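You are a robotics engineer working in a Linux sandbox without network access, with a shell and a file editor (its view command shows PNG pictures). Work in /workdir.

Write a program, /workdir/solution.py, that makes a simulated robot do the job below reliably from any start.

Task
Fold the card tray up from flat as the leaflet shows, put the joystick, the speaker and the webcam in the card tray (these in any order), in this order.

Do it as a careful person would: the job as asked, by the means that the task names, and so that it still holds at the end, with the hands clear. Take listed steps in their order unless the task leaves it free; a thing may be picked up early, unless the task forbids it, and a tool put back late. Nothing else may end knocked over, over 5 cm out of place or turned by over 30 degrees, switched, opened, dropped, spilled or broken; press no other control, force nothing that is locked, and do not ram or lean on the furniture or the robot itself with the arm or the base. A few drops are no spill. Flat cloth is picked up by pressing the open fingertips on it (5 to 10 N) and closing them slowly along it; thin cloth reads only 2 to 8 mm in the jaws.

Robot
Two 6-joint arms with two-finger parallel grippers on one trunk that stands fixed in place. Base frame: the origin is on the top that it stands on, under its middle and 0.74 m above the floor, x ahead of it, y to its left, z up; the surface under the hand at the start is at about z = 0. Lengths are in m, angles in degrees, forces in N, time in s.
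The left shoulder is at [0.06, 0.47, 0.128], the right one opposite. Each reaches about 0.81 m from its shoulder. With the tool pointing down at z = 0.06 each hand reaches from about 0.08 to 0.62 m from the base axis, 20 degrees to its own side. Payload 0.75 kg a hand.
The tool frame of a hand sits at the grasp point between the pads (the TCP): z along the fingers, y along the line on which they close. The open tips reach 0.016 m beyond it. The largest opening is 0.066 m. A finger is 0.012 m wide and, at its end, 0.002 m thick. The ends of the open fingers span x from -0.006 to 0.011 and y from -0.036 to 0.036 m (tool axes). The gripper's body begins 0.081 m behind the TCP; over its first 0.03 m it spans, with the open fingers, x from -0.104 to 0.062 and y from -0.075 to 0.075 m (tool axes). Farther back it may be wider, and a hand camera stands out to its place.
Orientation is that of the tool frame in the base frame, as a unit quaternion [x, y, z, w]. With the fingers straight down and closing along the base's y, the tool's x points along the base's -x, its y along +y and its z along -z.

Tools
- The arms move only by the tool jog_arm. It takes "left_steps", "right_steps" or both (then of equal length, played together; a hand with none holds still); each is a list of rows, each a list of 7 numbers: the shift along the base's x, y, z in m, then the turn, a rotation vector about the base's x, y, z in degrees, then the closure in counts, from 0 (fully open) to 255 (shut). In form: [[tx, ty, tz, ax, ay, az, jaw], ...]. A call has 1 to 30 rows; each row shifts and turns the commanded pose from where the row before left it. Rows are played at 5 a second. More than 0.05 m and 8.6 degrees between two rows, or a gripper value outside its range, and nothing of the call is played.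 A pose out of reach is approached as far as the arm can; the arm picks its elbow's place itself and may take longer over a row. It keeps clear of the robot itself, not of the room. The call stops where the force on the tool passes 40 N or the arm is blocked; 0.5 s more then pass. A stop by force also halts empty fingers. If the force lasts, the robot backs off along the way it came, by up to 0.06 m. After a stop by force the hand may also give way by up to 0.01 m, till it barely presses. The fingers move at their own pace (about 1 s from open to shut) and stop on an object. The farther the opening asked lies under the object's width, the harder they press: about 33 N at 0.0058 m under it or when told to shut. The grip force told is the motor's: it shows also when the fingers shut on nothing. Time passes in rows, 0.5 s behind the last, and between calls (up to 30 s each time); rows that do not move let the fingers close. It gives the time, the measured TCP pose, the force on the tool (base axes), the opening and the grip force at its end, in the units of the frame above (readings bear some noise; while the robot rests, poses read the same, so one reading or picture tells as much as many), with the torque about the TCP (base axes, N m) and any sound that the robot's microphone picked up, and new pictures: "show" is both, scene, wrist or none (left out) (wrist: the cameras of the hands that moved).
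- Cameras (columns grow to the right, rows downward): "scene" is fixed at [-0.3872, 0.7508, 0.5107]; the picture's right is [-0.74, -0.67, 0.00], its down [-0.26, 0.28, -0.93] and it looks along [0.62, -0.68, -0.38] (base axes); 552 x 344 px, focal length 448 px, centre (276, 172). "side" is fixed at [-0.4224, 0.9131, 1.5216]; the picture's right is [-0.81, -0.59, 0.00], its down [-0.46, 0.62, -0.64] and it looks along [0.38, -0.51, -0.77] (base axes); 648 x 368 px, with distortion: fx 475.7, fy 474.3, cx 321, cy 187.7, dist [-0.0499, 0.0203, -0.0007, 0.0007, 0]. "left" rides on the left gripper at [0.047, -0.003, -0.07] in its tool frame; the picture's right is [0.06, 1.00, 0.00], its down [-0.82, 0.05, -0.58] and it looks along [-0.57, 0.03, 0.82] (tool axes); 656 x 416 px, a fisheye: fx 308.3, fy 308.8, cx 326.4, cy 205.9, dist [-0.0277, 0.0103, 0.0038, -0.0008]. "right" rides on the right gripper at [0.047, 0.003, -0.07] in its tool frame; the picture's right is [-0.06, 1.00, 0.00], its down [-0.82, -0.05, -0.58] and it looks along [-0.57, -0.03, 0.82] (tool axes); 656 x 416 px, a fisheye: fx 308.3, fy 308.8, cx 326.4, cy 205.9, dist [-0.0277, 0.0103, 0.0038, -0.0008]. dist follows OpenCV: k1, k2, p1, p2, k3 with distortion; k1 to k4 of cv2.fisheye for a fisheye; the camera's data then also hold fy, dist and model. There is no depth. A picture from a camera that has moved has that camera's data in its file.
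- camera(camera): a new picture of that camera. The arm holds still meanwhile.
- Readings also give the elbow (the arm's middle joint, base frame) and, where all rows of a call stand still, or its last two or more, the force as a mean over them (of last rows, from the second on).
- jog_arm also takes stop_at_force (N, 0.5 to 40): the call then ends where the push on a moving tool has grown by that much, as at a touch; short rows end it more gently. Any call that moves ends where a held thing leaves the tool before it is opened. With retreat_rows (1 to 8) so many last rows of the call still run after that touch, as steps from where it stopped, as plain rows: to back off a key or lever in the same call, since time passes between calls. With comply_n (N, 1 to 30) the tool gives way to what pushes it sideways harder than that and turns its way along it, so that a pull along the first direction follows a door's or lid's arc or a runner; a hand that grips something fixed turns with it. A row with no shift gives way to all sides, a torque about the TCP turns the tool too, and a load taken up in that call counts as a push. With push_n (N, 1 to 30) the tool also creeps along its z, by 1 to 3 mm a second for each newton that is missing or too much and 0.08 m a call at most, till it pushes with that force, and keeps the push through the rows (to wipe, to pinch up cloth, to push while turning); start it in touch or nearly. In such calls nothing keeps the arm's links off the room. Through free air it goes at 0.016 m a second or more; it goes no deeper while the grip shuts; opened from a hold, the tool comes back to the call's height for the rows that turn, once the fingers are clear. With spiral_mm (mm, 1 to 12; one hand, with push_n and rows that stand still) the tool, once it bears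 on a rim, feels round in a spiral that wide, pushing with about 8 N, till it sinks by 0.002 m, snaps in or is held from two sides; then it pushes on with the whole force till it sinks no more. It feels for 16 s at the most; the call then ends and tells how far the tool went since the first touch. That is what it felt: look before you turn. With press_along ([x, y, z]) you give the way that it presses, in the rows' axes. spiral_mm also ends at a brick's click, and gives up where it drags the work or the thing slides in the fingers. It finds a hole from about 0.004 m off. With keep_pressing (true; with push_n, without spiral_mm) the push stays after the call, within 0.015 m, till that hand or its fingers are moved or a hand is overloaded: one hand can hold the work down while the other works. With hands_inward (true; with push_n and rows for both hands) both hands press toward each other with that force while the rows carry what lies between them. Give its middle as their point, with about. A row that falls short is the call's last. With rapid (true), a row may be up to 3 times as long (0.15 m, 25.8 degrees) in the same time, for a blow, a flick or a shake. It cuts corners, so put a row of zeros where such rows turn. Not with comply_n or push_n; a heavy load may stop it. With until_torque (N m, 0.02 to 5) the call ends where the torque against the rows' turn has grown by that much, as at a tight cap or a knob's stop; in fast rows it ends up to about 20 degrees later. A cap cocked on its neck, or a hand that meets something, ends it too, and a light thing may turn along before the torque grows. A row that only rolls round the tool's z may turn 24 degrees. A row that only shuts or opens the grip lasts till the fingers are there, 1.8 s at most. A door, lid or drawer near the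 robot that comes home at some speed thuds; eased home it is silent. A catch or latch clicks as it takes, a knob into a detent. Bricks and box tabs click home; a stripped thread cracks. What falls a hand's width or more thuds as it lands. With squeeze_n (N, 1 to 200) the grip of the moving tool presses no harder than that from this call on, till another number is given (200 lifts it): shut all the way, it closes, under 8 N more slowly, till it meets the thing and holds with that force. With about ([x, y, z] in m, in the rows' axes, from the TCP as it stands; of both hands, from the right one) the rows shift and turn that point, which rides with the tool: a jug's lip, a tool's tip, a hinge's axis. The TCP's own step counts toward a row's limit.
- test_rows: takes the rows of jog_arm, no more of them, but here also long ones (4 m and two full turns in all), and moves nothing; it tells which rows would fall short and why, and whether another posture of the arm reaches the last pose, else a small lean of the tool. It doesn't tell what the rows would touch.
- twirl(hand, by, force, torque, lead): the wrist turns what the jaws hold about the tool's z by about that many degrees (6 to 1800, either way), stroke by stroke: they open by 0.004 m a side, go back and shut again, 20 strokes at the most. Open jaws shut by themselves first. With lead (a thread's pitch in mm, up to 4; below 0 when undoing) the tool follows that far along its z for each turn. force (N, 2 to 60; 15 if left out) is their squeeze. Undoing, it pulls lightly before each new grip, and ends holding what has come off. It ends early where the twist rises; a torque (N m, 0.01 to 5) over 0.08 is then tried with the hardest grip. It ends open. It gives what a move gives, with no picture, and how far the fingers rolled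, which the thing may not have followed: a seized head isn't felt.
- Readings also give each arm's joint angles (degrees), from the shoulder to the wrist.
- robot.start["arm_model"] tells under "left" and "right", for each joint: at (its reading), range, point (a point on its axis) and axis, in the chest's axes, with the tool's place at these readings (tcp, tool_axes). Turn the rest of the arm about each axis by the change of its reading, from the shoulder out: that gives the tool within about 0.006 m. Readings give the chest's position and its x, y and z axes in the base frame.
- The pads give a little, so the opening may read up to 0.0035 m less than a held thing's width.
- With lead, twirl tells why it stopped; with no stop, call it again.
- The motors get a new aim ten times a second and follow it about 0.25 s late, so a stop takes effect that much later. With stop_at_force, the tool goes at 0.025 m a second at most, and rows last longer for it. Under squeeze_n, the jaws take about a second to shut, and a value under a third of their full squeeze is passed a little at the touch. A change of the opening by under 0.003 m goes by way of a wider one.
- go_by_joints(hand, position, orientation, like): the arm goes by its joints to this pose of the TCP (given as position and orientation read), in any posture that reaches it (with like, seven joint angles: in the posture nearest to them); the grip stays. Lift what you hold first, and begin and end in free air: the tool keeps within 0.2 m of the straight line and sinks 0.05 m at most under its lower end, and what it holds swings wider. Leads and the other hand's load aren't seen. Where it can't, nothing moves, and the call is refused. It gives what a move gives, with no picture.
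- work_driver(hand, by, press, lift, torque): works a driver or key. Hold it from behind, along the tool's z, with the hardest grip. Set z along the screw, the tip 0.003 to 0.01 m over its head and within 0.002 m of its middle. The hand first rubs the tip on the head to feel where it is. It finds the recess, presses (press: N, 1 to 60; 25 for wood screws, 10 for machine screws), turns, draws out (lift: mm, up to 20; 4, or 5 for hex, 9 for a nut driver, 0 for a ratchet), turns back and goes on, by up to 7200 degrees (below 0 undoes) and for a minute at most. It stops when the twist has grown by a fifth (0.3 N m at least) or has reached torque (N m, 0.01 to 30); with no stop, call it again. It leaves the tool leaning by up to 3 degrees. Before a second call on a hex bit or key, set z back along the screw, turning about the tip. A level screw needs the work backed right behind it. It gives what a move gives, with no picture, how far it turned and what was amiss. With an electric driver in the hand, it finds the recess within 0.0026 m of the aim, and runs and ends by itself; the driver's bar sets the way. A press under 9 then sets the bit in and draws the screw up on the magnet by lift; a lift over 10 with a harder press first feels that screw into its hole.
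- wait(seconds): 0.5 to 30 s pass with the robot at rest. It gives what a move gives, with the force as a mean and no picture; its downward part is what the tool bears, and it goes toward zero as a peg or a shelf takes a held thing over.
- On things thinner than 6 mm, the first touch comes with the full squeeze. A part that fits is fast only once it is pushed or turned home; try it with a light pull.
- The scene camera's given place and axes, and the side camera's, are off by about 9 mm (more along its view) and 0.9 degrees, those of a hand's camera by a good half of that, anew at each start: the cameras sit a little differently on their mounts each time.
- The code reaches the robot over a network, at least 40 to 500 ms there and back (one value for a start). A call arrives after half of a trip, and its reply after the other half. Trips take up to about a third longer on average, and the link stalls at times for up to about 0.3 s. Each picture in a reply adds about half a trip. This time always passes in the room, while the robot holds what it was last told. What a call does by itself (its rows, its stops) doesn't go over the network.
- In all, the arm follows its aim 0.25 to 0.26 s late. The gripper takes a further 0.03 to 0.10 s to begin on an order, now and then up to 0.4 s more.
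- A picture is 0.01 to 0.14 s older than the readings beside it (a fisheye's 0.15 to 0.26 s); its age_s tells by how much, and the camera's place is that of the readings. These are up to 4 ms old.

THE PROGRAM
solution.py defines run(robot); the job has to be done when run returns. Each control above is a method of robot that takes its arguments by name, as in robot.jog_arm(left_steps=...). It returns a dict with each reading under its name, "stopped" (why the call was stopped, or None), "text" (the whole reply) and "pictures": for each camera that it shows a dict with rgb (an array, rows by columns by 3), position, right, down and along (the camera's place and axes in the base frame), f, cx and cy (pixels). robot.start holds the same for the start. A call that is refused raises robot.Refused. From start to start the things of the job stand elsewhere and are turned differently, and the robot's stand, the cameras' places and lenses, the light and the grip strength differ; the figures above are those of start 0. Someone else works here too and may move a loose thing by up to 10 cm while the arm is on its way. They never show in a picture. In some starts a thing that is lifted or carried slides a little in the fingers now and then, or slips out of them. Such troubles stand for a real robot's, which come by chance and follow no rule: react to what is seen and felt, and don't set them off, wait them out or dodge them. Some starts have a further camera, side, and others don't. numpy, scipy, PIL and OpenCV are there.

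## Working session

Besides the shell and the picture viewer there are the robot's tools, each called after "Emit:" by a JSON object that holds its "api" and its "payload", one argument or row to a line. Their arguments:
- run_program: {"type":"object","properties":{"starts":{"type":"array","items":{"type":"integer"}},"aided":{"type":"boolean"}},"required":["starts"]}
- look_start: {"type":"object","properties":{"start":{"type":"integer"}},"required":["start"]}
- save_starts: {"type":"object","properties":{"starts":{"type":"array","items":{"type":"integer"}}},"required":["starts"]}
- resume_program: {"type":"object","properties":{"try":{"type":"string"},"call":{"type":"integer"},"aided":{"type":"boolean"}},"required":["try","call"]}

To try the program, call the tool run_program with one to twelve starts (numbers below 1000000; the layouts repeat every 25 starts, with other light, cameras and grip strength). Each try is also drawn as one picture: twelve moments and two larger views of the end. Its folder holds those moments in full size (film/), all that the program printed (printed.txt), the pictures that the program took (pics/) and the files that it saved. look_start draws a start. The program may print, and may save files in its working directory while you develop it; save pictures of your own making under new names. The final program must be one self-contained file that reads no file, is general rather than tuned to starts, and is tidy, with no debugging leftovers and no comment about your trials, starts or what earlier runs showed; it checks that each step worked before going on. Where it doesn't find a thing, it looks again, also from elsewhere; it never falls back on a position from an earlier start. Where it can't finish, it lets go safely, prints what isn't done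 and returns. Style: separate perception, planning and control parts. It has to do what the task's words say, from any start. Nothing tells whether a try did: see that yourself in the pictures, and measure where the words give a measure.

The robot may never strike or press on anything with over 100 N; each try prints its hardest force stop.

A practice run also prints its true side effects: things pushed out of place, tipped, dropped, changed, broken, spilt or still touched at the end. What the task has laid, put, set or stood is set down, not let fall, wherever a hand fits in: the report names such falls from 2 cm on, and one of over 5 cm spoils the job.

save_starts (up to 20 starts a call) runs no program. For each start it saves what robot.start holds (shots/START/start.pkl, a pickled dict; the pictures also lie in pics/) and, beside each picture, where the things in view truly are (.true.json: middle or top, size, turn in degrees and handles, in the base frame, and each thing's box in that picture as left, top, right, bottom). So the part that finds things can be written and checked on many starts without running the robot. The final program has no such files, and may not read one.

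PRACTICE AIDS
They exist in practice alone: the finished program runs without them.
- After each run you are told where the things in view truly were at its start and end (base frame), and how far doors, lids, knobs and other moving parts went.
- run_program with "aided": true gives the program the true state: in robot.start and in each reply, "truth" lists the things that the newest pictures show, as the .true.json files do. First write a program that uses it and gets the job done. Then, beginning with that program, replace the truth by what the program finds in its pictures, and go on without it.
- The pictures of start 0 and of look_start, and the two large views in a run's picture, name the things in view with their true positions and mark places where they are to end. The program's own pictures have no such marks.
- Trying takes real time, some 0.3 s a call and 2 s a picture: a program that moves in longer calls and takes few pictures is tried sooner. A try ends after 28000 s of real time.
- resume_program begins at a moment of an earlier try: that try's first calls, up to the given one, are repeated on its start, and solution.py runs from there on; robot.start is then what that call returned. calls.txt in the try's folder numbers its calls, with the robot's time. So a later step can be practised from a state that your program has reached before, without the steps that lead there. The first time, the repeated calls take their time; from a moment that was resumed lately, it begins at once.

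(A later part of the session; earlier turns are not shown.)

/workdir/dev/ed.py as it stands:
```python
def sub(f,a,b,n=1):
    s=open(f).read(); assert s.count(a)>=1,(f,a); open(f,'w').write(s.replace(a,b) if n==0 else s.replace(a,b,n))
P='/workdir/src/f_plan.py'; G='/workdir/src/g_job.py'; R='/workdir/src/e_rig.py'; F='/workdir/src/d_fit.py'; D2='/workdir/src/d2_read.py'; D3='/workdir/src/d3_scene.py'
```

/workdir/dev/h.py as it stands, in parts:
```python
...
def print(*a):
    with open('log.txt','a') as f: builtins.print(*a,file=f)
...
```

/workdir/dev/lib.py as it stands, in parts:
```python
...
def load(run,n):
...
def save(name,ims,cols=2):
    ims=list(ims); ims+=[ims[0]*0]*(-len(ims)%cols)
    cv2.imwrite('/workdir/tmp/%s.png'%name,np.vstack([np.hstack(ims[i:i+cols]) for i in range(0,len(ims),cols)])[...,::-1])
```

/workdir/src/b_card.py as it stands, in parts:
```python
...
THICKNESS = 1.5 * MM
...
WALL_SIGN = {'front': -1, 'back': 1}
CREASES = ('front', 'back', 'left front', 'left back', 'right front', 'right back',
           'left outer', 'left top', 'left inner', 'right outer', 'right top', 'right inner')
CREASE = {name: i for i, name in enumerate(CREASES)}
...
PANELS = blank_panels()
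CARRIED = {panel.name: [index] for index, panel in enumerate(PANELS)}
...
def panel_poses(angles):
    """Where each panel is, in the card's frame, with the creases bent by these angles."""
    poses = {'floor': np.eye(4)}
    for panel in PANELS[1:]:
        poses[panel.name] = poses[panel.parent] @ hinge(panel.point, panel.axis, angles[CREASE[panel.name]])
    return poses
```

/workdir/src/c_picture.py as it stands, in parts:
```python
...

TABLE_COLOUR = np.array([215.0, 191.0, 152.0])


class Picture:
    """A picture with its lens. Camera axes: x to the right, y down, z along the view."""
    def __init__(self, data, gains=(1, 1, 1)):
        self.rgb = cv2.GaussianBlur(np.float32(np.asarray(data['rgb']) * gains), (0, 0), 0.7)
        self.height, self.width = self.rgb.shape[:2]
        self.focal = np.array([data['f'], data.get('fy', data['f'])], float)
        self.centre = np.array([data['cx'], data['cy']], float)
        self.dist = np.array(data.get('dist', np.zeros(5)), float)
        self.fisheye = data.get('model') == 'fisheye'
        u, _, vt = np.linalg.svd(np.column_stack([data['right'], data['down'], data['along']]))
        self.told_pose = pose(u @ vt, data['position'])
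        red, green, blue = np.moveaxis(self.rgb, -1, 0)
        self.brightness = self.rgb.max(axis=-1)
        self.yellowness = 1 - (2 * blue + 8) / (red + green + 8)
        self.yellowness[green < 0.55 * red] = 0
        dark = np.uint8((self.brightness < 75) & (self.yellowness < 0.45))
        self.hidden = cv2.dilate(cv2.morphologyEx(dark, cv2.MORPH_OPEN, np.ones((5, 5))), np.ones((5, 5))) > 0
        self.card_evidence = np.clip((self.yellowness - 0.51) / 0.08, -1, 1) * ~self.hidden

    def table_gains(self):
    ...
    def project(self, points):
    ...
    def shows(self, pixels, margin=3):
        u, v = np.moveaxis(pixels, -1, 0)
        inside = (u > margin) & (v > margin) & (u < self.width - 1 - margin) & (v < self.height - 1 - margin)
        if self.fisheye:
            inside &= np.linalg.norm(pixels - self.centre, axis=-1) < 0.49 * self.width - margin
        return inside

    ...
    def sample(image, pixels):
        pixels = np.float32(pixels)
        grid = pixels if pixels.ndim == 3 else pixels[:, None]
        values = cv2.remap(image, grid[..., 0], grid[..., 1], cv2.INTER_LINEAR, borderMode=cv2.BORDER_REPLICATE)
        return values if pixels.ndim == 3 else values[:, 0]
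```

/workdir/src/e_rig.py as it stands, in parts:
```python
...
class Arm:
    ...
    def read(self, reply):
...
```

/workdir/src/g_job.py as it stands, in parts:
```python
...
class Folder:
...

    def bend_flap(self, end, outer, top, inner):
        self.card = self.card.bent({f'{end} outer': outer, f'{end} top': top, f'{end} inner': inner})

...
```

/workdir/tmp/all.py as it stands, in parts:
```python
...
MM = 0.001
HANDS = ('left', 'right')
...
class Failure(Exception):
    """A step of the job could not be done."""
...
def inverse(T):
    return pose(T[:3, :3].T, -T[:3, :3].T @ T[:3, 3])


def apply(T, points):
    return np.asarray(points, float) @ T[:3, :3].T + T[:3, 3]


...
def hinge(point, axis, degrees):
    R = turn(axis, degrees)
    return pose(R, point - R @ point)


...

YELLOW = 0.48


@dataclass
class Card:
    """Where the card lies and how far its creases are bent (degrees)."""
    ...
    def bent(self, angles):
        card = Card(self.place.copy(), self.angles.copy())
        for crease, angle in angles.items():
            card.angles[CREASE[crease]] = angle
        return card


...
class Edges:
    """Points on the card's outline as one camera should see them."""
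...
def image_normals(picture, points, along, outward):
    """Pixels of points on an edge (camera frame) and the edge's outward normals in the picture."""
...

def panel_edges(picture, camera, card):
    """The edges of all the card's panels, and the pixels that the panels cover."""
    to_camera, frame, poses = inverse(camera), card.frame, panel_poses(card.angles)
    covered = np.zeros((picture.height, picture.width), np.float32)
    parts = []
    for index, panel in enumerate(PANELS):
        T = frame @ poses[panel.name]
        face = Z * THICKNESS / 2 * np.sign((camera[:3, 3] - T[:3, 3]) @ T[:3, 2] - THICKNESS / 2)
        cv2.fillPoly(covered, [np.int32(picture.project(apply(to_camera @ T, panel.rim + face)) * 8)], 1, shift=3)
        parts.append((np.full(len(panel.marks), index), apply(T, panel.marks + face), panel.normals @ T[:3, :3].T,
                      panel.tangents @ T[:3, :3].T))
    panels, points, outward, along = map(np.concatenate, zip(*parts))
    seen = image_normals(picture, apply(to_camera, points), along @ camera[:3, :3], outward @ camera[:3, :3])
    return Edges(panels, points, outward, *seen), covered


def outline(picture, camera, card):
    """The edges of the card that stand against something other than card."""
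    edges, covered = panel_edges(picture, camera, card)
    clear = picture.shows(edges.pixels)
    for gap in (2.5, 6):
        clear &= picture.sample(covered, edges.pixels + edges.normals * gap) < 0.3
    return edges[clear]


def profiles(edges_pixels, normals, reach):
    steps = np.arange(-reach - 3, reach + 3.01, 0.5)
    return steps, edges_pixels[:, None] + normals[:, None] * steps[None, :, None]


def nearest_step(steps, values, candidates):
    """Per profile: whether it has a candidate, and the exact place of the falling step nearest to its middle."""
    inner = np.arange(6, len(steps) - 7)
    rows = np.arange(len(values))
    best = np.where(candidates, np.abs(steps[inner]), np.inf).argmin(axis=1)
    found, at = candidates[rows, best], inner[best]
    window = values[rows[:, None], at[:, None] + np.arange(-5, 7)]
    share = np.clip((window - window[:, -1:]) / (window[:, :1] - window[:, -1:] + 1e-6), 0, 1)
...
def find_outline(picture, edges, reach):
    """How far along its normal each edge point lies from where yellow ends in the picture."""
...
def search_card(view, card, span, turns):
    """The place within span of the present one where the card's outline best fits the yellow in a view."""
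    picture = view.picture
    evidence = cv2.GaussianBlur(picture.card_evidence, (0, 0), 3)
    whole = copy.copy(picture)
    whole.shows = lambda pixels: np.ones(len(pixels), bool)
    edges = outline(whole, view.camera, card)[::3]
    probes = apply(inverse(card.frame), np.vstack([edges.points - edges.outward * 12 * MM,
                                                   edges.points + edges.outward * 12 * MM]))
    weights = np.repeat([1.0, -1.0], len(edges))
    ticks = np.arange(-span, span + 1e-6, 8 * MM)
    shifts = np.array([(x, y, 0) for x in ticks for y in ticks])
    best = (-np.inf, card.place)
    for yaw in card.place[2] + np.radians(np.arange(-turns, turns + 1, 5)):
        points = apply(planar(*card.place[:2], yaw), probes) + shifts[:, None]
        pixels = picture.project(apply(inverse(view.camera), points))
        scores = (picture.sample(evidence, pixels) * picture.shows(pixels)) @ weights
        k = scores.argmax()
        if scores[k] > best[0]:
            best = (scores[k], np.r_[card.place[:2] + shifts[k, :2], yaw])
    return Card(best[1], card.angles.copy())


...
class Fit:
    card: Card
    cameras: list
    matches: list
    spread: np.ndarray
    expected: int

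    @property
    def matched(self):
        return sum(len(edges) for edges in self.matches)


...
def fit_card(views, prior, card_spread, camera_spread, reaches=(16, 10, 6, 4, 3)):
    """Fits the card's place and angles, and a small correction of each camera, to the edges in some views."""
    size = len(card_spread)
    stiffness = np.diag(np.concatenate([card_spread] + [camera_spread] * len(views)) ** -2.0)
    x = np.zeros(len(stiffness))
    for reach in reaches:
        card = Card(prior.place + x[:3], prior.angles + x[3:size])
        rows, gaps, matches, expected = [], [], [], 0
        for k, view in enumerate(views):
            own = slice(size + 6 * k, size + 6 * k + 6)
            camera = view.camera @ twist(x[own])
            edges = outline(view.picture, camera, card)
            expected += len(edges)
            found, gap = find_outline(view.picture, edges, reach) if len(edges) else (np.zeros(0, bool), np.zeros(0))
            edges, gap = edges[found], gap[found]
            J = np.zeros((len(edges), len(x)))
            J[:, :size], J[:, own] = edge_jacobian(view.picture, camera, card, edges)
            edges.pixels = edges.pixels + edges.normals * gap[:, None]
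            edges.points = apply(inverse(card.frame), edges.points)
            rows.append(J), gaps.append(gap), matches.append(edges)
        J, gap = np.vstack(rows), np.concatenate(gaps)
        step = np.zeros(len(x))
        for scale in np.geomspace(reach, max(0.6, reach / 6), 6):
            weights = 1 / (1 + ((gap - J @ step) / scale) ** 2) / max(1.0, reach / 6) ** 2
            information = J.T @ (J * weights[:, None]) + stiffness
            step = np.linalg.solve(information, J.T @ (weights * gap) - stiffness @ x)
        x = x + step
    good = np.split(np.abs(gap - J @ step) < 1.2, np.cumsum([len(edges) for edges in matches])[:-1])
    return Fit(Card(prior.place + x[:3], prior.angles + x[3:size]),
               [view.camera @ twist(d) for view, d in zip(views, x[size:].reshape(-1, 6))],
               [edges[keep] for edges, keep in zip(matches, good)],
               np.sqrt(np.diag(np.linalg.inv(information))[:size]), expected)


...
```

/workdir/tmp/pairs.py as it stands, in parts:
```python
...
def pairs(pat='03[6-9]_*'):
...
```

```bash
cd /workdir; cat > src/d2_read.py <<'E'


# ---------------------------------------------------------------------------
# Perception: how far the card is folded
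# ---------------------------------------------------------------------------

CAMERA_SPREAD = np.array([1.5 * MM] * 3 + [0.006] * 3)
FREE_CREASES = [CREASE[name] for name in ('front', 'back', 'left inner', 'right inner')]
WALL_GUESSES = ((0, 0), (14, 0), (45, -5), (84, -10), (80, 84))      # a long wall and its ears
FLAP_GUESSES = ((0, 0, 8), (20, 1, 18), (43, 2, 20), (36, 44, 12), (55, 45, 35), (70, 70, 65), (89, 89, 90))


class Reading:
    """A guess of the card fitted to some views, and how well the pictures bear it out."""

    def __init__(self, views, guess, reaches=(30, 16, 8, 4, 3), leeway=5):
        spread = np.interp(np.abs(guess.angles), (2, 10), (1, leeway))
        spread[FREE_CREASES] = leeway
        fit = fit_card(views, guess, np.r_[0.02, 0.02, 0.1, spread], CAMERA_SPREAD, reaches)
        self.views, self.card, self.cameras = views, fit.card, fit.cameras
        self.confirmed = self.refuted = self.cover = 0
        for view, camera in zip(views, fit.cameras):
            edges, covered = outline(view.picture, camera, fit.card)
            probes = edges.pixels[:, None] + edges.normals[:, None] * np.array([-4.5, -2.2, 2.2, 4.5])[:, None]
            seen, thick = Picture.sample(view.picture.card_evidence, probes), Picture.sample(covered, probes)[:, 0] > 0.9
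            self.confirmed += np.count_nonzero((seen[:, 1] > 0) & (seen[:, 2] < 0))
            self.refuted += np.count_nonzero((seen[:, :2].max(axis=1) < 0) & thick | (seen[:, 2:].min(axis=1) > 0))
            self.cover += (covered * view.picture.card_evidence).sum()

    @property
    def score(self):
        return self.cover / 20 + self.confirmed - 2 * self.refuted

    def fits(self, share):
        return self.confirmed > 25 * len(self.views) and self.refuted < share * self.confirmed


def best_of(readings):
    return max(readings, key=lambda reading: reading.score)


def ear_angle(view, camera, card, ear):
    """The angle at which an ear's cut edge lies along a sharp line in the picture, and its face on card."""
    picture, panel = view.picture, PANELS[CARRIED[ear][0]]
    wall = inverse(camera) @ card.frame @ panel_poses(card.angles)[panel.parent]
    cut = panel.normals @ np.sign(panel.corners[0]) > 0.5
    face = (panel.marks + panel.corners.mean(axis=0)) / 2
    shade, hidden = np.log(picture.rgb[..., 1] + 10), np.float32(picture.hidden)
    angles, scores = np.arange(-50, 125, 1.5), []
    for angle in angles:
        T = wall @ hinge(panel.point, panel.axis, angle)
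        pixels, normals = image_normals(picture, apply(T, panel.marks[cut]), panel.tangents[cut] @ T[:3, :3].T,
                                        panel.normals[cut] @ T[:3, :3].T)
        across = picture.sample(shade, pixels[:, None] + normals[:, None] * np.arange(-2, 2.1)[:, None])
        sharpness = np.minimum(np.abs(np.diff(across, axis=1)).sum(axis=1), 0.7)
        off_card = np.minimum(0, picture.sample(picture.card_evidence, picture.project(apply(T, face))))
        scores.append(np.where(picture.sample(hidden, pixels) > 0, 0.25, sharpness).mean() + off_card.mean())
    return angles[np.argmax(np.convolve(scores, (1, 2, 1), 'same'))]


def with_ears(reading):
    """A reading with the ears that stand in sight measured by the camera on their side."""
    card = reading.card
    for view, camera in zip(reading.views, reading.cameras):
        outer = card.angle(f'{view.hand} outer')
        for wall in WALL_SIGN:
            ear = f'{view.hand} {wall}'
            if outer > 25 and card.angle(ear) > 30:
                card = card.bent({ear: np.interp(outer, (45, 89), (84, 90))})
            elif card.angle(wall) > 55:
                card = card.bent({ear: ear_angle(view, camera, card, ear)})
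    return Reading(reading.views, card, (6, 3), 2)


def guesses_for(part):
    """The ways in which a long wall, or the flap at an end, may be bent."""
    if part in WALL_SIGN:
        return [{part: angle, f'left {part}': ears, f'right {part}': ears} for angle, ears in WALL_GUESSES]
    return [dict(zip((f'{part} outer', f'{part} top', f'{part} inner'), angles)) for angles in FLAP_GUESSES]


def read_card(views, card, part=None):
    """The card as both hands see it, after a move on one part of it. If that fails, it is sought anew."""
    guesses = [card] + [card.bent(angles) for angles in guesses_for(part)] if part else [card]
    best = with_ears(best_of(Reading(views, guess) for guess in guesses))
    if not best.fits(0.04):
        found = [search_card(view, guess, 0.13, 35) for view in views for guess in (card, best.card)]
        best = best_of([best] + [Reading(views, guess) for guess in found])
        for part in (*WALL_SIGN, *HANDS):
            best = best_of([best] + [Reading(views, best.card.bent(angles)) for angles in guesses_for(part)])
        best = with_ears(best)
    if not best.fits(0.2):
        raise Failure('the card is not in sight')
    return best.card


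def refit_card(view, card):
    """The card as one hand sees it from near by."""
    reading = Reading([view], card, (22, 12, 6, 4, 3), 2)
    if not reading.fits(0.25) or np.linalg.norm(reading.card.place[:2] - card.place[:2]) > 20 * MM:
        raise Failure('the card is not where it was')
    return reading.card
E
python3 - <<'E'
exec(open('/workdir/dev/ed.py').read())
s=open(F).read()
a=s.index('def panel_edges'); b=s.index('def profiles')
s=s[:a]+'''def outline(picture, camera, card):
    """The edges of the card that stand against something other than card, and the pixels that it covers."""
    to_camera, frame, poses = inverse(camera), card.frame, panel_poses(card.angles)
    covered = np.zeros((picture.height, picture.width), np.float32)
    parts = []
    for index, panel in enumerate(PANELS):
        T = frame @ poses[panel.name]
        face = Z * THICKNESS / 2 * np.sign((camera[:3, 3] - T[:3, 3]) @ T[:3, 2] - THICKNESS / 2)
        cv2.fillPoly(covered, [np.int32(picture.project(apply(to_camera @ T, panel.rim + face)) * 8)], 1, shift=3)
        parts.append((np.full(len(panel.marks), index), apply(T, panel.marks + face), panel.normals @ T[:3, :3].T,
                      panel.tangents @ T[:3, :3].T))
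    panels, points, outward, along = map(np.concatenate, zip(*parts))
    edges = Edges(panels, points, outward, *image_normals(picture, apply(to_camera, points), along @ camera[:3, :3],
                                                          outward @ camera[:3, :3]))
    clear = picture.shows(edges.pixels)
    for gap in (2.5, 6):
        clear &= picture.sample(covered, edges.pixels + edges.normals * gap) < 0.3
    return edges[clear], covered


'''+s[b:]
s=s.replace("edges = outline(whole, view.camera, card)[::3]","edges = outline(whole, view.camera, card)[0][::3]").replace("edges = outline(view.picture, camera, card)\n","edges, _ = outline(view.picture, camera, card)\n")
s=s.replace("            expected += len(edges)\n","").replace("rows, gaps, matches, expected = [], [], [], 0","rows, gaps, matches = [], [], []").replace("    spread: np.ndarray\n    expected: int\n","").replace("""zip(matches, good)],
               np.sqrt(np.diag(np.linalg.inv(information))[:size]), expected)""","zip(matches, good)])")
s=s.replace("found, gap = find_outline(view.picture, edges, reach) if len(edges) else (np.zeros(0, bool), np.zeros(0))","found, gap = find_outline(view.picture, edges, reach)")
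open(F,'w').write(s)
sub('/workdir/src/c_picture.py',"""        grid = pixels if pixels.ndim == 3 else pixels[:, None]
""","""        if not pixels.size:
            return np.zeros(pixels.shape[:-1], np.float32)
        grid = pixels if pixels.ndim == 3 else pixels[:, None]
""")
E
cat > tmp/t2.py <<'E'
exec(open('/workdir/dev/lib.py').read())
P=pickle.load(open('/workdir/tmp/pairs.pkl','rb')); rng=np.random.default_rng(0); half=int(sys.argv[1])
E=[];t=time.time(); NS=[0]; _sc=search_card
def search_card(*a): NS[0]+=1; return _sc(*a)
k=0
for (r0,n0),(run,n) in zip(P,P[1:]):
    if r0!=run: continue
    k+=1
    if k%2!=half: continue
    prev=load(run,n0).card; vs=[load(run,n),load(run,n+1)]; c=vs[0].card
    if vs[0].truth['card tray']['tilt']>2: continue
    d=np.abs(c.angles-prev.angles)*np.r_[1,1,.3,.3,.3,.3,np.ones(6)]; moved_=np.linalg.norm(c.place[:2]-prev.place[:2])
    if d.max()<5 and rng.random()<.75: continue
    part=CREASES[d.argmax()].split()[0]; g=prev
    if d.max()<5 and moved_>.015: g=Card(c.place+rng.normal(size=3)*[.005,.005,.05],prev.angles); part=None
    NS[0]=0; t0=time.time()
    try: e=read_card(vs,g,part)
    except Failure as f: print(run,n,f); continue
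    d=e.angles-c.angles; fold=[d[7]+d[8],d[10]+d[11]]
    E.append(np.r_[(e.place-c.place)*[1e3,1e3,57.3],d[:6],d[6],d[9],fold,NS[0]>0,time.time()-t0])
    if NS[0] or np.abs(E[-1][3:13]).max()>7 or abs(E[-1][1])>6: print(run,n,part,'S'*(NS[0]>0),E[-1][:3].round(),c.angles.round().astype(int),d.round().astype(int))
E=np.array(E); print(len(E),time.time()-t); print(E.mean(0)); print(E.std(0))
E
export OMP_NUM_THREADS=1 OPENBLAS_NUM_THREADS=1; (python3 tmp/t2.py 0 > tmp/o0.txt 2>&1 &  python3 tmp/t2.py 1 > tmp/o1.txt 2>&1; wait); cat tmp/o0.txt tmp/o1.txt | sed 's/  */ /g' | cut -c1-170
```

```text
036_start0 18 back S [-12. -3. -1.] [ 0 86 0 -7 0 -7 0 0 0 0 0 0] [ 0 -1 1 -1 0 0 1 0 1 0 0 1]
036_start12 47 right [ 0. -1. 0.] [82 73 83 82 82 81 0 0 0 43 10 10] [ 0 0 2 2 2 3 0 0 0 -8 23 -9]
036_start12 53 back S [-0. -1. 0.] [85 84 83 82 83 82 0 0 0 47 48 14] [ 0 -1 1 2 1 2 1 0 -1 -2 -1 1]
036_start22 21 back S [-3. 1. 1.] [0 9 0 0 0 0 0 0 0 0 0 0] [ 0 -1 0 0 0 0 0 0 0 0 0 -1]
036_start22 28 back S [-1. 0. 1.] [ 0 85 0 -1 0 -1 0 0 0 0 0 0] [ 1 -1 0 0 0 0 0 0 1 -1 0 2]
036_start22 65 right S [-4. 0. 1.] [82 82 83 83 81 82 0 0 0 50 44 20] [-1 -1 1 1 3 2 1 0 -1 -1 5 -6]
036_start7 20 back S [-1. 0. -1.] [ 0 84 0 -1 0 -1 0 0 0 0 0 0] [ 1 -1 0 -1 0 0 0 0 0 0 0 0]
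036_start7 30 front [-1. 0. -1.] [18 84 0 -1 0 -1 0 0 0 0 0 0] [10 -1 -4 0 -3 0 0 0 1 0 0 1]
037_start0 15 back S [-13. -3. -1.] [ 0 11 0 0 0 0 0 0 0 0 0 0] [-1 -1 0 0 -1 0 -1 0 2 0 0 0]
037_start0 34 left S [-13. -3. -0.] [ 79 86 81 31 -17 -9 0 1 0 0 0 0] [ 0 0 2 2 -1 0 -1 -1 2 -1 0 1]
037_start22 24 back S [-2. 1. 1.] [ 0 85 0 -1 0 -1 0 0 0 0 0 0] [ 1 -1 1 -1 0 0 1 0 -1 -2 0 4]
037_start22 30 front [-3. 1. 1.] [16 85 0 -1 0 -1 0 0 0 0 0 0] [ 7 -1 -2 0 -3 0 0 0 2 0 0 1]
037_start22 70 right [-3. 0. 1.] [86 86 82 79 90 90 0 0 0 89 88 91] [ -1 0 1 1 0 0 0 0 -1 -1 -24 -26]
037_start22 89 left [-3. 1. 1.] [86 88 90 90 90 90 89 90 89 89 88 91] [ -1 -1 0 0 0 0 -1 -26 -25 -1 1 0]
037_start7 20 back S [-1. 2. -1.] [ 0 84 0 -1 0 -1 0 0 0 0 0 0] [ 1 -1 0 0 0 0 0 0 0 0 0 2]
037_start7 69 right [-2. 2. -0.] [ 87 84 78 83 99 100 0 0 0 46 66 2] [ -1 -1 2 0 -15 -15 1 0 -1 -2 -13 14]
038_start0 19 back S [-14. -4. -0.] [0 2 0 0 0 0 0 0 0 0 0 0] [-1 -1 0 0 -1 0 -2 0 3 -1 0 1]
038_start0 26 back S [-14. -4. -1.] [ 0 86 0 -8 0 -8 0 0 0 0 0 0] [ 1 0 0 -1 0 0 0 0 1 -1 0 3]
038_start0 61 right [-14. -4. -1.] [86 86 83 82 90 90 0 1 18 89 91 88] [ 0 -1 2 2 0 0 1 0 -1 -1 -26 -24]
038_start1 23 back S [ 0. -2. 0.] [ 0 11 0 0 0 0 0 0 0 0 0 0] [ 0 0 0 0 0 0 0 0 0 -2 0 4]
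038_start1 39 front S [ 1. -2. -1.] [ 0 11 0 0 0 0 0 0 0 0 0 0] [ 0 0 0 0 0 0 0 0 0 -2 0 3]
038_start1 43 front S [ 1. -2. -1.] [ 0 11 0 0 0 0 0 0 0 0 0 0] [ 0 0 0 0 0 0 0 0 0 -1 0 2]
038_start1 51 front S [ 0. -2. -1.] [ 0 11 0 0 0 0 0 0 0 0 0 0] [ 0 -1 0 0 -1 0 -1 0 2 0 0 1]
038_start11 25 back S [ 0. -0. 0.] [ 0 14 0 0 0 0 0 0 0 0 0 0] [ 0 -1 0 0 -1 0 0 0 1 0 0 0]
038_start11 70 right [ 1. -1. -0.] [86 86 78 79 90 90 0 1 19 89 90 90] [ 0 0 2 2 0 0 0 0 -1 -1 -23 -25]
038_start11 75 left [ 1. -1. 0.] [86 87 84 84 90 90 44 1 20 89 90 90] [ 0 0 0 0 0 0 -1 29 -20 0 1 0]
038_start11 82 left [ 1. -1. -0.] [87 86 90 90 90 90 89 90 90 89 90 90] [ 0 0 0 0 0 0 0 -25 -25 0 1 0]
038_start12 69 right [ 1. -1. 0.] [82 92 80 79 84 83 0 0 19 48 19 22] [ 0 -8 1 1 0 2 0 0 -1 -1 13 -12]
038_start17 35 front S [-8. 2. 0.] [0 0 0 0 0 0 0 0 0 0 0 0] [ 0 -1 0 0 0 0 -1 0 2 0 0 1]
038_start17 43 front S [-8. 2. 0.] [0 0 0 0 0 0 0 0 0 0 0 0] [ 1 -1 0 0 0 0 -1 0 2 -1 0 2]
038_start17 51 front S [-8. 2. 0.] [0 0 0 0 0 0 0 0 0 0 0 0] [ 1 -1 0 0 0 0 -1 0 2 0 0 1]
038_start7 24 back S [-1. 1. -0.] [ 0 84 0 -1 0 -1 0 0 0 0 0 0] [ 1 -1 0 0 0 0 0 0 2 1 0 0]
039_start12 60 left [ 0. -2. 0.] [88 86 85 84 90 90 44 1 20 89 89 90] [ 0 0 -1 0 0 0 -5 32 -15 1 1 0]
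039_start12 67 left [ 0. -1. -0.] [88 86 90 90 90 90 89 93 86 89 89 90] [ 0 -1 0 0 0 0 -1 -28 -22 0 1 0]
039_start15 52 right [-9. 3. 1.] [84 80 85 85 86 85 1 1 18 42 1 22] [ 0 0 2 2 -2 -1 -1 0 0 -8 34 -21]
039_start15 59 right [-9. 3. 1.] [88 86 84 84 90 90 0 1 18 89 90 89] [ 0 0 2 1 0 0 0 0 -1 -1 -25 -25]
039_start17 76 right [-7. 3. -0.] [88 86 83 83 90 90 0 1 17 89 92 87] [ 0 -1 2 2 0 0 1 0 -1 -2 -27 -22]
039_start17 88 left [-6. 3. 0.] [88 88 90 90 90 90 89 90 89 89 92 87] [ 0 0 0 0 0 0 1 -27 -25 0 1 0]
136 359.43722915649414
[-4.1 -0.8 -0.1 0. -0.7 0.6 0.6 0.1 0.2 0. -0.2 -1.2 -1.4 0.2 2.5]
[5.4 2.1 0.6 1.4 0.9 1.1 0.9 1.7 1.7 0.7 1.3 8.9 9.6 0.4 2.6]
036_start0 15 back S [-13. -2. -0.] [ 0 13 0 0 0 0 0 0 0 0 0 0] [ 0 -1 0 1 -1 0 -1 0 3 -1 0 1]
036_start0 69 right [-12. -2. -1.] [80 75 84 81 83 84 0 0 0 45 3 12] [ 0 0 1 2 1 0 0 0 1 -9 29 -12]
036_start0 75 right [-12. -4. -1.] [86 86 84 81 84 84 0 0 0 52 50 62] [ 0 0 1 1 1 1 0 0 1 0 20 1]
036_start12 56 right [-0. -2. 0.] [88 85 83 82 90 90 0 0 0 90 80 99] [ -1 -1 2 2 0 0 0 0 0 -1 -15 -35]
036_start22 25 back S [-3. -0. 1.] [ 0 20 0 0 0 0 0 0 0 0 0 0] [ 0 -1 0 0 0 0 0 0 0 0 0 0]
036_start22 36 front [-3. 1. 1.] [14 84 0 -1 0 -1 0 0 0 0 0 0] [ 9 -1 -3 0 -3 0 0 0 1 0 0 1]
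036_start22 68 right [-2. 0. 1.] [ 86 86 83 83 90 90 0 0 0 90 78 101] [ -1 -1 2 1 0 0 0 0 -1 -1 -13 -37]
036_start22 72 front [-2. 0. 1.] [ 86 86 83 83 90 90 0 0 0 90 78 101] [ 0 -1 2 1 0 0 0 0 -1 -1 -12 -2]
036_start7 17 back S [-0. 0. -1.] [ 0 14 0 0 0 0 0 0 0 0 0 0] [ 2 12 1 -4 1 -5 1 0 1 1 0 1]
036_start7 77 right [-1. 0. 0.] [ 86 85 81 80 90 90 0 0 0 90 75 104] [ -1 -1 1 1 0 0 0 0 -1 -1 -10 -39]
037_start0 18 back S [-13. -2. -1.] [ 0 87 0 -9 0 -9 0 0 0 0 0 0] [ 0 0 0 -1 -1 -1 0 0 1 0 0 0]
037_start0 31 front S [-12. -3. -0.] [ 90 87 -17 -9 -17 -9 0 0 0 0 0 0] [ 0 -1 -1 -1 -1 -1 -1 0 2 -1 0 0]
037_start0 49 right [-13. -2. -1.] [84 79 80 83 82 80 0 0 0 45 3 14] [ 0 0 1 2 2 4 0 0 0 -5 -1 11]
037_start0 55 right S [-12. -2. -1.] [85 84 80 83 83 82 0 0 0 46 62 2] [ -1 -1 1 2 1 2 0 -1 0 -2 -23 24]
037_start22 21 back S [-3. 0. 1.] [ 0 12 0 0 0 0 0 0 0 0 0 0] [ 0 -1 0 0 0 0 -1 0 1 -1 0 1]
037_start22 85 left S [-3. -0. 1.] [86 88 84 85 90 90 42 42 12 89 88 91] [ 0 -1 0 -1 0 0 0 -10 11 0 6 0]
037_start7 17 back S [-1. 1. -0.] [ 0 14 0 0 0 0 0 0 0 0 0 0] [ 0 -1 0 0 0 0 0 0 0 0 0 -1]
037_start7 71 front [-2. 2. -1.] [ 87 84 78 83 99 100 0 0 0 46 66 2] [ -1 -1 2 2 -15 -15 0 0 0 -2 -1 0]
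038_start0 23 back S [-14. -3. -1.] [ 0 14 0 0 0 0 0 0 0 0 0 0] [ 0 -2 0 1 -1 0 0 0 0 -1 0 0]
038_start0 46 left S [-13. -4. -1.] [ 79 72 84 82 -12 -8 0 1 18 0 1 18] [-1 -1 2 1 -1 0 1 1 -3 1 0 -3]
038_start0 64 left [-14. -5. -1.] [86 86 84 83 90 90 43 1 21 89 91 88] [ 0 0 0 1 0 0 -3 32 -17 1 1 0]
038_start0 71 left [-13. -4. -1.] [86 86 90 90 90 90 89 88 91 89 91 88] [ 0 0 0 0 0 0 0 -23 -27 0 1 0]
038_start1 57 front S [ 0. -2. -1.] [ 0 11 0 0 0 0 0 0 0 0 0 0] [ 0 0 0 0 0 0 -2 0 4 0 0 1]
038_start11 28 back S [ 1. -1. 0.] [ 0 86 0 -4 0 -4 0 0 0 0 0 0] [ 1 -1 0 0 -1 0 0 0 2 0 0 0]
038_start11 78 left S [ 1. -1. 0.] [86 87 84 83 90 90 38 43 14 89 90 90] [ 0 0 1 1 0 0 -1 2 -1 0 6 0]
038_start12 65 right S [ 1. -1. -0.] [83 83 80 80 84 82 0 1 19 53 46 32] [-1 -1 2 1 0 2 2 1 -6 -1 -3 3]
038_start12 73 right [ 1. -1. -0.] [85 85 80 79 90 90 0 0 19 89 89 90] [ -1 -1 2 1 0 0 0 0 -1 -2 -23 -25]
038_start17 19 back S [-7. 2. -1.] [0 1 0 0 0 0 0 0 0 0 0 0] [ 0 -1 0 0 0 0 -2 0 3 -1 0 2]
038_start17 27 front S [-7. 2. -0.] [0 0 0 0 0 0 0 0 0 0 0 0] [ 1 -1 0 0 0 0 -2 0 3 0 0 0]
038_start17 37 front S [-8. 2. 0.] [0 0 0 0 0 0 0 0 0 0 0 0] [ 1 -1 0 0 0 0 -1 0 2 0 0 1]
038_start17 41 front S [-8. 2. 0.] [0 0 0 0 0 0 0 0 0 0 0 0] [ 0 -1 0 0 0 0 -1 0 2 -1 0 3]
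038_start17 45 front S [-8. 2. 0.] [0 0 0 0 0 0 0 0 0 0 0 0] [ 0 -1 0 0 0 0 -2 0 3 -1 0 2]
038_start17 53 front S [-8. 2. 0.] [0 0 0 0 0 0 0 0 0 0 0 0] [ 1 -1 0 0 0 0 -2 0 3 0 0 0]
038_start7 21 back S [-1. 1. -0.] [ 0 15 0 0 0 0 0 0 0 0 0 0] [ 0 0 0 0 0 0 0 0 0 -2 0 4]
038_start7 65 right [-1. -0. 0.] [81 85 86 76 68 84 0 0 18 0 0 20] [ -1 -1 2 2 0 1 1 0 -3 4 2 -10]
039_start12 57 right [ 0. -2. 0.] [89 86 82 83 90 90 0 1 17 89 89 90] [ 0 -1 2 1 0 0 0 0 -1 -1 -24 -26]
039_start15 62 left [-8. 2. 1.] [88 86 85 85 90 90 42 1 20 89 90 89] [ 0 1 -1 -1 0 0 -9 30 -18 3 1 0]
039_start15 69 left [-8. 3. 1.] [88 86 90 90 90 90 89 90 89 89 90 89] [ 0 0 0 0 0 0 0 -26 -25 0 1 0]
039_start17 25 back S [-7. 3. -0.] [ 0 16 0 0 0 0 0 0 0 0 0 0] [ 0 -2 0 0 0 0 -2 0 3 0 0 0]
039_start17 31 back S [-6. 4. -0.] [ 0 85 0 -1 0 -1 0 0 0 0 0 0] [ 1 -1 0 0 0 0 0 0 1 0 0 0]
039_start17 84 left S [-5. 2. 0.] [88 89 84 86 90 90 40 40 14 89 92 87] [ -1 -1 0 -1 0 0 2 -37 35 -2 -26 -22]
039_start17 104 left [-6. 3. -0.] [88 89 90 90 90 90 89 90 89 89 92 87] [ 0 0 0 0 0 0 1 -26 -25 0 1 0]
148 397.99465107917786
[-3.9 -0.6 -0.1 0.1 -0.6 0.7 0.6 0.1 0.2 -0. -0. -0.8 -1.7 0.2 2.5]
[ 5. 2. 0.6 1.5 1.1 1.1 1. 1.7 1.6 1.1 1.2 7.6 10.3 0.4 2.6]
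```

```bash
cd /workdir; cat > tmp/v3.py <<'E'
exec(open('/workdir/dev/lib.py').read())
ims=[]
for run,n,part in (('038_start17',35,'front'),('036_start7',30,'front'),('039_start12',60,'left'),('039_start17',84,'left'),('036_start7',17,'back')):
    vs=[load(run,n),load(run,n+1)]; c=vs[0].card; print(run,n,c.angles.round())
    for a in guesses_for(part):
        r=Reading(vs,c.bent(a)); print('   ',list(a.values()),np.array([r.card.angle(k) for k in a]).round(),'%.0f'%r.score,'%.0f'%(r.cover/20),r.confirmed,r.refuted) if r.score>Reading(vs,c).score-60 else 0
    r=Reading(vs,c)
    for v,cam in zip(vs,r.cameras):
        im=v.raw.copy(); e,cov=outline(v.picture,cam,r.card)
        probes=e.pixels[:,None]+e.normals[:,None]*np.array([-4.5,-2.2,2.2,4.5])[:,None]; seen=Picture.sample(v.picture.card_evidence,probes); thick=Picture.sample(cov,probes)[:,0]>.9
        for p,s,t in zip(e.pixels,seen,thick):
            col=(0,255,0) if s[1]>0 and s[2]<0 else (255,0,0) if (s[:2].max()<0 and t) else (255,0,255) if s[2:].min()>0 else (0,0,255)
            cv2.circle(im,tuple(np.int32(p.round())),1,col,-1)
        ims.append(im[:380,128:528])
save('v',ims[:8],4)
E
python3 tmp/v3.py
```

```text
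038_start17 35 [ 0.  0.  0.  0. -0. -0.  0. -0. -0.  0. -0. -0.]
    [0, 0, 0] [1. 0. 0.] 6046 5711 375 20
    [14, 0, 0] [1. 0. 0.] 6045 5711 374 20
036_start7 30 [18. 84.  0. -1.  0. -1.  0. -0. -0.  0. -0. -0.]
    [0, 0, 0] [17.  0.  0.] 5524 5116 410 1
    [14, 0, 0] [19.  0.  0.] 5525 5116 411 1
    [45, -5, -5] [29. -4. -3.] 5530 5117 413 0
    [84, -10, -10] [35. -6. -5.] 5528 5114 416 1
039_start12 60 [88. 86. 85. 84. 90. 90. 44.  1. 20. 89. 89. 90.]
    [20, 1, 18] [43.  1. 18.] 3301 2955 388 21
    [43, 2, 20] [44.  2. 18.] 3362 2975 395 4
    [36, 44, 12] [38. 34.  5.] 3370 2970 428 14
    [55, 45, 35] [40. 23. 16.] 3353 2973 404 12
039_start17 84 [88. 89. 84. 86. 90. 90. 40. 40. 14. 89. 92. 87.]
    [36, 44, 12] [39. 43. 12.] 3432 3126 372 33
    [55, 45, 35] [39. 33. 23.] 3422 3125 375 39
036_start7 17 [ 0. 14.  0.  0.  0. -0.  0. -0. -0.  0. -0. -0.]
    [0, 0, 0] [12.  0. -0.] 5535 5230 357 26
    [14, 0, 0] [14.  0. -0.] 5533 5229 356 26
    [45, -5, -5] [28. -5. -5.] 5538 5227 361 25
    [84, -10, -10] [ 37. -10. -10.] 5503 5216 343 28
```

View /workdir/tmp/v.png

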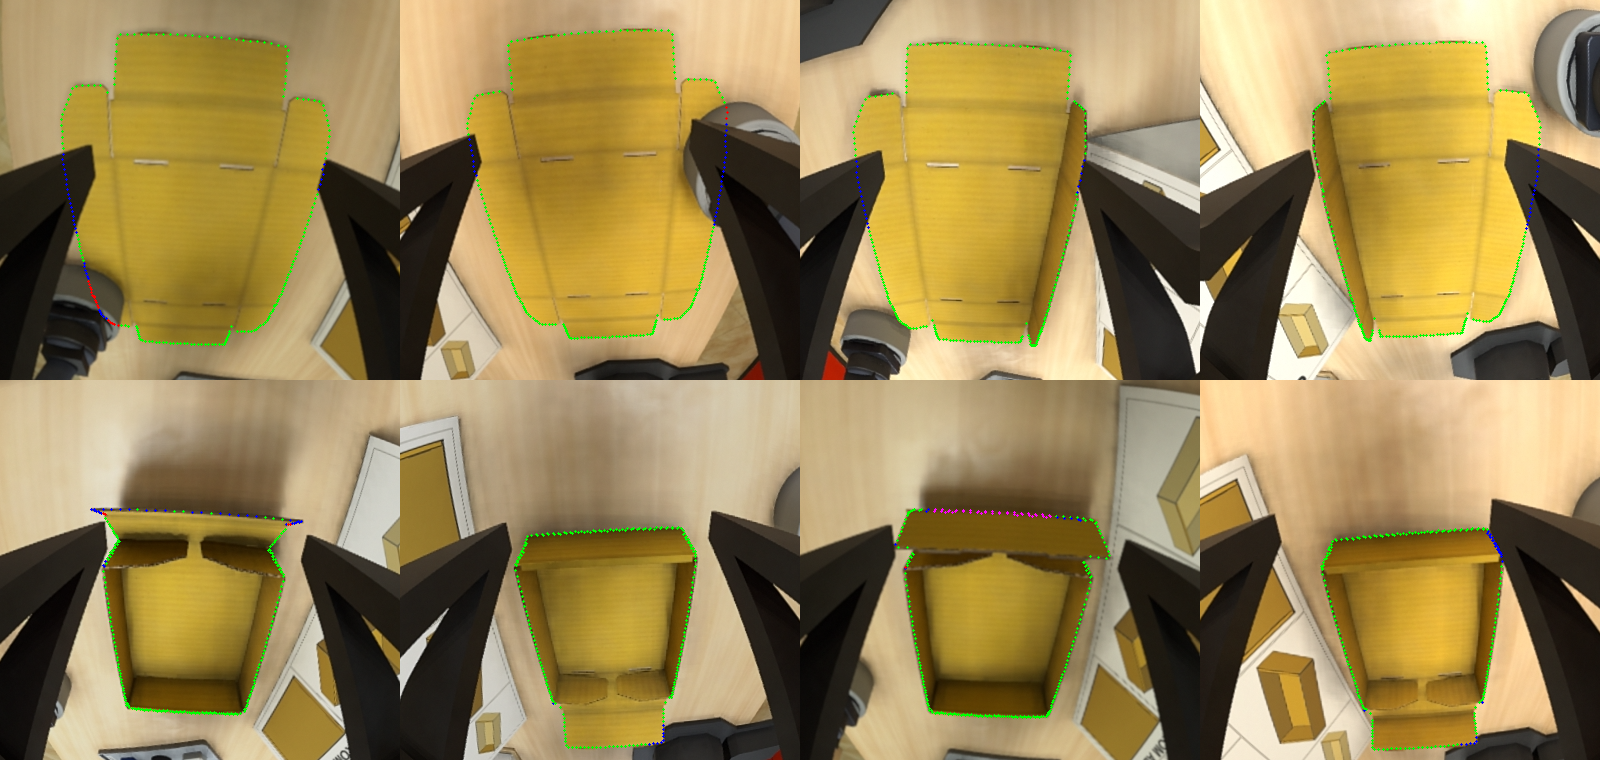

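```bash
cd /workdir; cat > tmp/t3.py <<'E'
exec(open('/workdir/dev/lib.py').read())
P=pickle.load(open('/workdir/tmp/pairs.pkl','rb')); I=[];O=[]
for run,n in P[::3]:
    vs=[load(run,n),load(run,n+1)]; c=vs[0].card
    if max(c.angles[6],c.angles[9])<30 or 'start12' in run and n>70: continue
    r=Reading(vs,c,leeway=1)
    for v,cam in zip(vs,r.cameras):
        e,cov=outline(v.picture,cam,r.card); p=v.picture; k=np.ones((7,7))
        inn=(cv2.erode(cov,k)>0)&~p.hidden; out=(cv2.dilate(cov,np.ones((31,31)))>0)&~(cv2.dilate(cov,k)>0)&~p.hidden
        out[170:]=0; out[:,:260]=0; out[:,390:]=0
        I.append(np.c_[p.brightness[inn],p.yellowness[inn]]); O.append(np.c_[p.brightness[out],p.yellowness[out]])
I=np.vstack(I);O=np.vstack(O)
for a in range(20,240,15):
    i=I[(I[:,0]>=a)&(I[:,0]<a+15),1]; o=O[(O[:,0]>=a)&(O[:,0]<a+15),1]
    print(a,len(i),np.percentile(i,(3,10,50))*100 if len(i) else '',len(o),np.percentile(o,(50,90,98))*100 if len(o) else '')
E
python3 tmp/t3.py
```

```text
20 1090 [39.9 50.6 62.2] 0 
35 7038 [40.8 70.2 82.1] 0 
50 24287 [63.5 68.1 79.3] 7 [40.2 42.1 43.8]
65 59075 [58.9 65.3 77.6] 1210 [35.2 39.3 45. ]
80 130741 [59.9 65.9 77.8] 8306 [35.2 47.  50.9]
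95 214490 [60.7 65.5 76.9] 17873 [33.9 45.7 50.2]
110 277969 [60.8 65.2 76.6] 24437 [32.7 43.3 46. ]
125 286171 [60.7 64.5 73.9] 21728 [31.2 39.1 42.9]
140 254443 [60.7 64.1 69.9] 14564 [27.7 33.4 36.1]
155 225513 [60.9 63.7 67.8] 8219 [25.  30.6 32.8]
170 258265 [61.9 64.  67.3] 4534 [24.8 30.3 32.2]
185 281883 [62.1 64.  67. ] 3659 [26.9 29.6 31.1]
200 219449 [62.2 63.7 66.4] 4928 [24.7 27.6 29.2]
215 124903 [61.9 63.1 65.8] 5321 [23.2 26.4 28.2]
230 24999 [61.6 62.8 65.2] 1531 [21.9 25.4 26.4]
```

```bash
cd /workdir; python3 - <<'E'
exec(open('/workdir/dev/ed.py').read())
C='/workdir/src/c_picture.py'
sub(C,"self.yellowness = 1 - (2 * blue + 8) / (red + green + 8)\n","self.yellowness = 1 - (2 * blue + 8) / (red + green + 8) - np.float32(np.interp(self.brightness, (80, 150), (0.09, 0)))\n")
sub(C,"(self.yellowness < 0.45))","(self.yellowness < 0.25))")
sub(C,"        self.card_evidence = np.clip((self.yellowness - 0.51) / 0.08, -1, 1) * ~self.hidden\n","        evidence = np.interp(self.yellowness, (0.08, 0.14, YELLOW - 0.08, YELLOW + 0.08), (-0.5, -1, -1, 1))\n        self.card_evidence = np.float32(evidence * ~self.hidden)\n")
sub(C,"TABLE_COLOUR = np.array([215.0, 191.0, 152.0])\n","TABLE_COLOUR = np.array([215.0, 191.0, 152.0])\nYELLOW = 0.48       # between the table's yellowness and the card's\n")
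sub(F,"YELLOW = 0.48\n\n\n","")
sub(D2,"((0, 0), (14, 0), (45, -5), (84, -10), (80, 84))","((4, 0), (17, 0), (45, 0), (85, -10), (80, 84))")
sub(D2,"""        self.confirmed = self.refuted = self.cover = 0
""","""        self.confirmed = self.refuted = self.cover = 0
        self.strain = np.sum(((fit.card.angles - guess.angles) / spread) ** 2)
""")
sub(D2,"(seen[:, :2].max(axis=1) < 0) & thick","(seen[:, :2].max(axis=1) < -0.7) & thick")
sub(D2,"return self.cover / 20 + self.confirmed - 2 * self.refuted","return self.cover / 20 + 0.2 * self.confirmed - 2 * self.refuted - 2 * self.strain")
sub(D2,"(36, 44, 12), (55, 45, 35), (70, 70, 65), (89, 89, 90))","(36, 44, 12), (48, 20, 20), (52, 47, 35), (55, 55, 65), CLOSED_FLAP)")
sub(D2,"WALL_GUESSES =","CLOSED_FLAP = (89, 89, 90)\nWALL_GUESSES =")
sub(D2,"""        outer = card.angle(f'{view.hand} outer')
        for wall""","""        outer = card.angle(f'{view.hand} outer')
        if outer > 76:
            card = card.bent(flap_angles(view.hand, (outer, *CLOSED_FLAP[1:])))
        for wall""")
sub(D2,"    return [dict(zip((f'{part} outer', f'{part} top', f'{part} inner'), angles)) for angles in FLAP_GUESSES]","    return [flap_angles(part, angles) for angles in FLAP_GUESSES]")
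sub(D2,"def ear_angle(","""def flap_angles(end, angles):
    return dict(zip((f'{end} outer', f'{end} top', f'{end} inner'), angles))


def ear_angle(""")
sub(D2,'"""A reading with the ears that stand in sight measured by the camera on their side."""','"""A reading with the ears measured by the camera on their side, and what a flap hides inferred from it."""')
sub(G,"""    def bend_flap(self, end, outer, top, inner):
        self.card = self.card.bent({f'{end} outer': outer, f'{end} top': top, f'{end} inner': inner})""","""    def bend_flap(self, end, *angles):
        self.card = self.card.bent(flap_angles(end, angles))""")
E
export OMP_NUM_THREADS=1 OPENBLAS_NUM_THREADS=1; (python3 tmp/t2.py 0 > tmp/o0.txt 2>&1 &  python3 tmp/t2.py 1 > tmp/o1.txt 2>&1; wait); cat tmp/o0.txt tmp/o1.txt | sed 's/  */ /g' | cut -c1-170
```

```text
036_start12 53 back S [-0. -1. 0.] [85 84 83 82 83 82 0 0 0 47 48 14] [ 0 0 1 0 1 2 1 0 -1 -2 1 -1]
036_start22 21 back S [-3. 1. 1.] [0 9 0 0 0 0 0 0 0 0 0 0] [ 0 -1 0 0 0 0 0 0 0 0 0 -1]
036_start22 65 right S [-3. 0. 1.] [82 82 83 83 81 82 0 0 0 50 44 20] [-1 0 1 1 3 2 1 0 -3 -1 2 -3]
036_start7 20 back S [-1. 0. -1.] [ 0 84 0 -1 0 -1 0 0 0 0 0 0] [ 1 -1 0 0 0 0 0 0 0 1 0 0]
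037_start0 34 left S [-14. -3. -0.] [ 79 86 81 31 -17 -9 0 1 0 0 0 0] [ 0 0 2 2 -1 0 0 -1 2 -1 -1 1]
037_start7 20 back S [-1. 2. -1.] [ 0 84 0 -1 0 -1 0 0 0 0 0 0] [ 1 -1 0 0 0 0 0 0 0 0 0 2]
037_start7 69 right [-2. 1. -0.] [ 87 84 78 83 99 100 0 0 0 46 66 2] [ -1 -1 2 0 -15 -15 1 0 -1 -2 -13 14]
038_start1 23 back S [ 0. -2. 0.] [ 0 11 0 0 0 0 0 0 0 0 0 0] [0 0 0 0 0 0 0 0 0 0 0 1]
038_start1 39 front S [ 0. -2. -1.] [ 0 11 0 0 0 0 0 0 0 0 0 0] [0 0 0 0 0 0 0 0 0 0 0 1]
038_start1 43 front S [ 0. -3. -1.] [ 0 11 0 0 0 0 0 0 0 0 0 0] [ 0 0 0 0 0 0 0 0 0 -1 0 1]
038_start1 51 front S [ 0. -2. -1.] [ 0 11 0 0 0 0 0 0 0 0 0 0] [0 0 0 0 0 0 0 0 0 0 0 0]
038_start11 25 back S [ 0. -0. 0.] [ 0 14 0 0 0 0 0 0 0 0 0 0] [ 1 -1 0 0 0 0 0 0 0 0 0 0]
038_start12 69 right [ 1. -1. 0.] [82 92 80 79 84 83 0 0 19 48 19 22] [ 0 -7 1 1 0 2 0 0 -2 0 5 -4]
038_start17 43 front S [-8. 2. 0.] [0 0 0 0 0 0 0 0 0 0 0 0] [ 0 -1 0 0 0 0 -1 0 1 0 0 1]
038_start7 24 back S [-1. 1. -0.] [ 0 84 0 -1 0 -1 0 0 0 0 0 0] [ 1 -1 0 0 0 0 0 0 2 1 0 0]
039_start15 24 back S [-8. 2. 2.] [ 0 86 0 -8 0 -8 0 0 0 0 0 0] [ 0 0 0 0 0 0 -1 0 1 0 0 1]
039_start15 30 front S [-7. 4. 1.] [18 86 0 -8 0 -8 0 0 0 0 0 0] [ 0 -1 0 18 0 0 -1 0 1 -1 0 2]
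136 279.0519862174988
[-4.1 -0.9 -0.1 -0. -0.5 0.6 0.6 0.2 0.3 0.1 -0. -0.1 -0.1 0.1 1.9]
[5.4 2.1 0.6 0.5 0.9 0.9 1.7 1.6 1.6 0.4 0.7 0.8 1.1 0.3 2. ]
036_start7 17 back S [-1. 0. -1.] [ 0 14 0 0 0 0 0 0 0 0 0 0] [0 0 0 0 0 0 0 0 1 0 0 0]
036_start7 22 None [-1. 1. -0.] [ 0 84 0 -1 0 -1 0 0 0 0 0 0] [ 1 -1 0 14 0 0 0 0 1 0 0 0]
037_start0 49 right [-13. -2. -1.] [84 79 80 83 82 80 0 0 0 45 3 14] [ 0 0 1 2 2 4 0 0 0 -4 -1 10]
037_start22 21 back S [-3. 0. 1.] [ 0 12 0 0 0 0 0 0 0 0 0 0] [ 0 -1 0 0 0 0 0 0 0 0 0 0]
037_start7 17 back S [-1. 1. -0.] [ 0 14 0 0 0 0 0 0 0 0 0 0] [ 0 -1 0 0 0 0 0 0 0 0 0 -1]
037_start7 71 front [-2. 2. -1.] [ 87 84 78 83 99 100 0 0 0 46 66 2] [ 0 -1 2 2 -15 -15 0 0 0 -2 -1 0]
038_start1 57 front S [ 0. -3. -1.] [ 0 11 0 0 0 0 0 0 0 0 0 0] [0 0 0 0 0 0 0 0 0 0 0 1]
038_start11 28 back S [ 1. -1. 0.] [ 0 86 0 -4 0 -4 0 0 0 0 0 0] [ 2 -1 0 0 0 0 0 0 0 1 0 0]
038_start12 65 right S [ 1. -1. -0.] [83 83 80 80 84 82 0 1 19 53 46 32] [ 0 0 1 1 0 2 0 0 -1 -1 -3 2]
038_start17 19 back S [-7. 2. -1.] [0 1 0 0 0 0 0 0 0 0 0 0] [ 1 -1 0 0 0 0 -1 0 1 0 0 0]
038_start17 27 front S [-7. 2. -0.] [0 0 0 0 0 0 0 0 0 0 0 0] [ 1 -1 0 0 0 0 0 0 1 0 0 0]
038_start7 21 back S [-1. 1. -0.] [ 0 15 0 0 0 0 0 0 0 0 0 0] [ 0 -1 0 0 0 0 0 0 0 0 0 -1]
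039_start15 39 left [-7. 2. 1.] [ 90 86 -20 -8 -20 -8 0 1 19 0 1 20] [ 0 0 0 45 -1 -1 0 -1 -1 0 0 -1]
039_start17 25 back S [-7. 3. -0.] [ 0 16 0 0 0 0 0 0 0 0 0 0] [ 0 -2 0 0 0 0 -1 0 1 0 0 0]
148 274.0681326389313
[-3.9 -0.7 -0.1 -0.1 -0.4 0.6 0.9 0.2 0.2 0. 0. -0.1 -0.2 0.1 1.7]
[5. 2. 0.6 0.6 0.4 1. 3.9 1.6 1.6 0.4 0.7 0.8 1.3 0.3 1.6]
```

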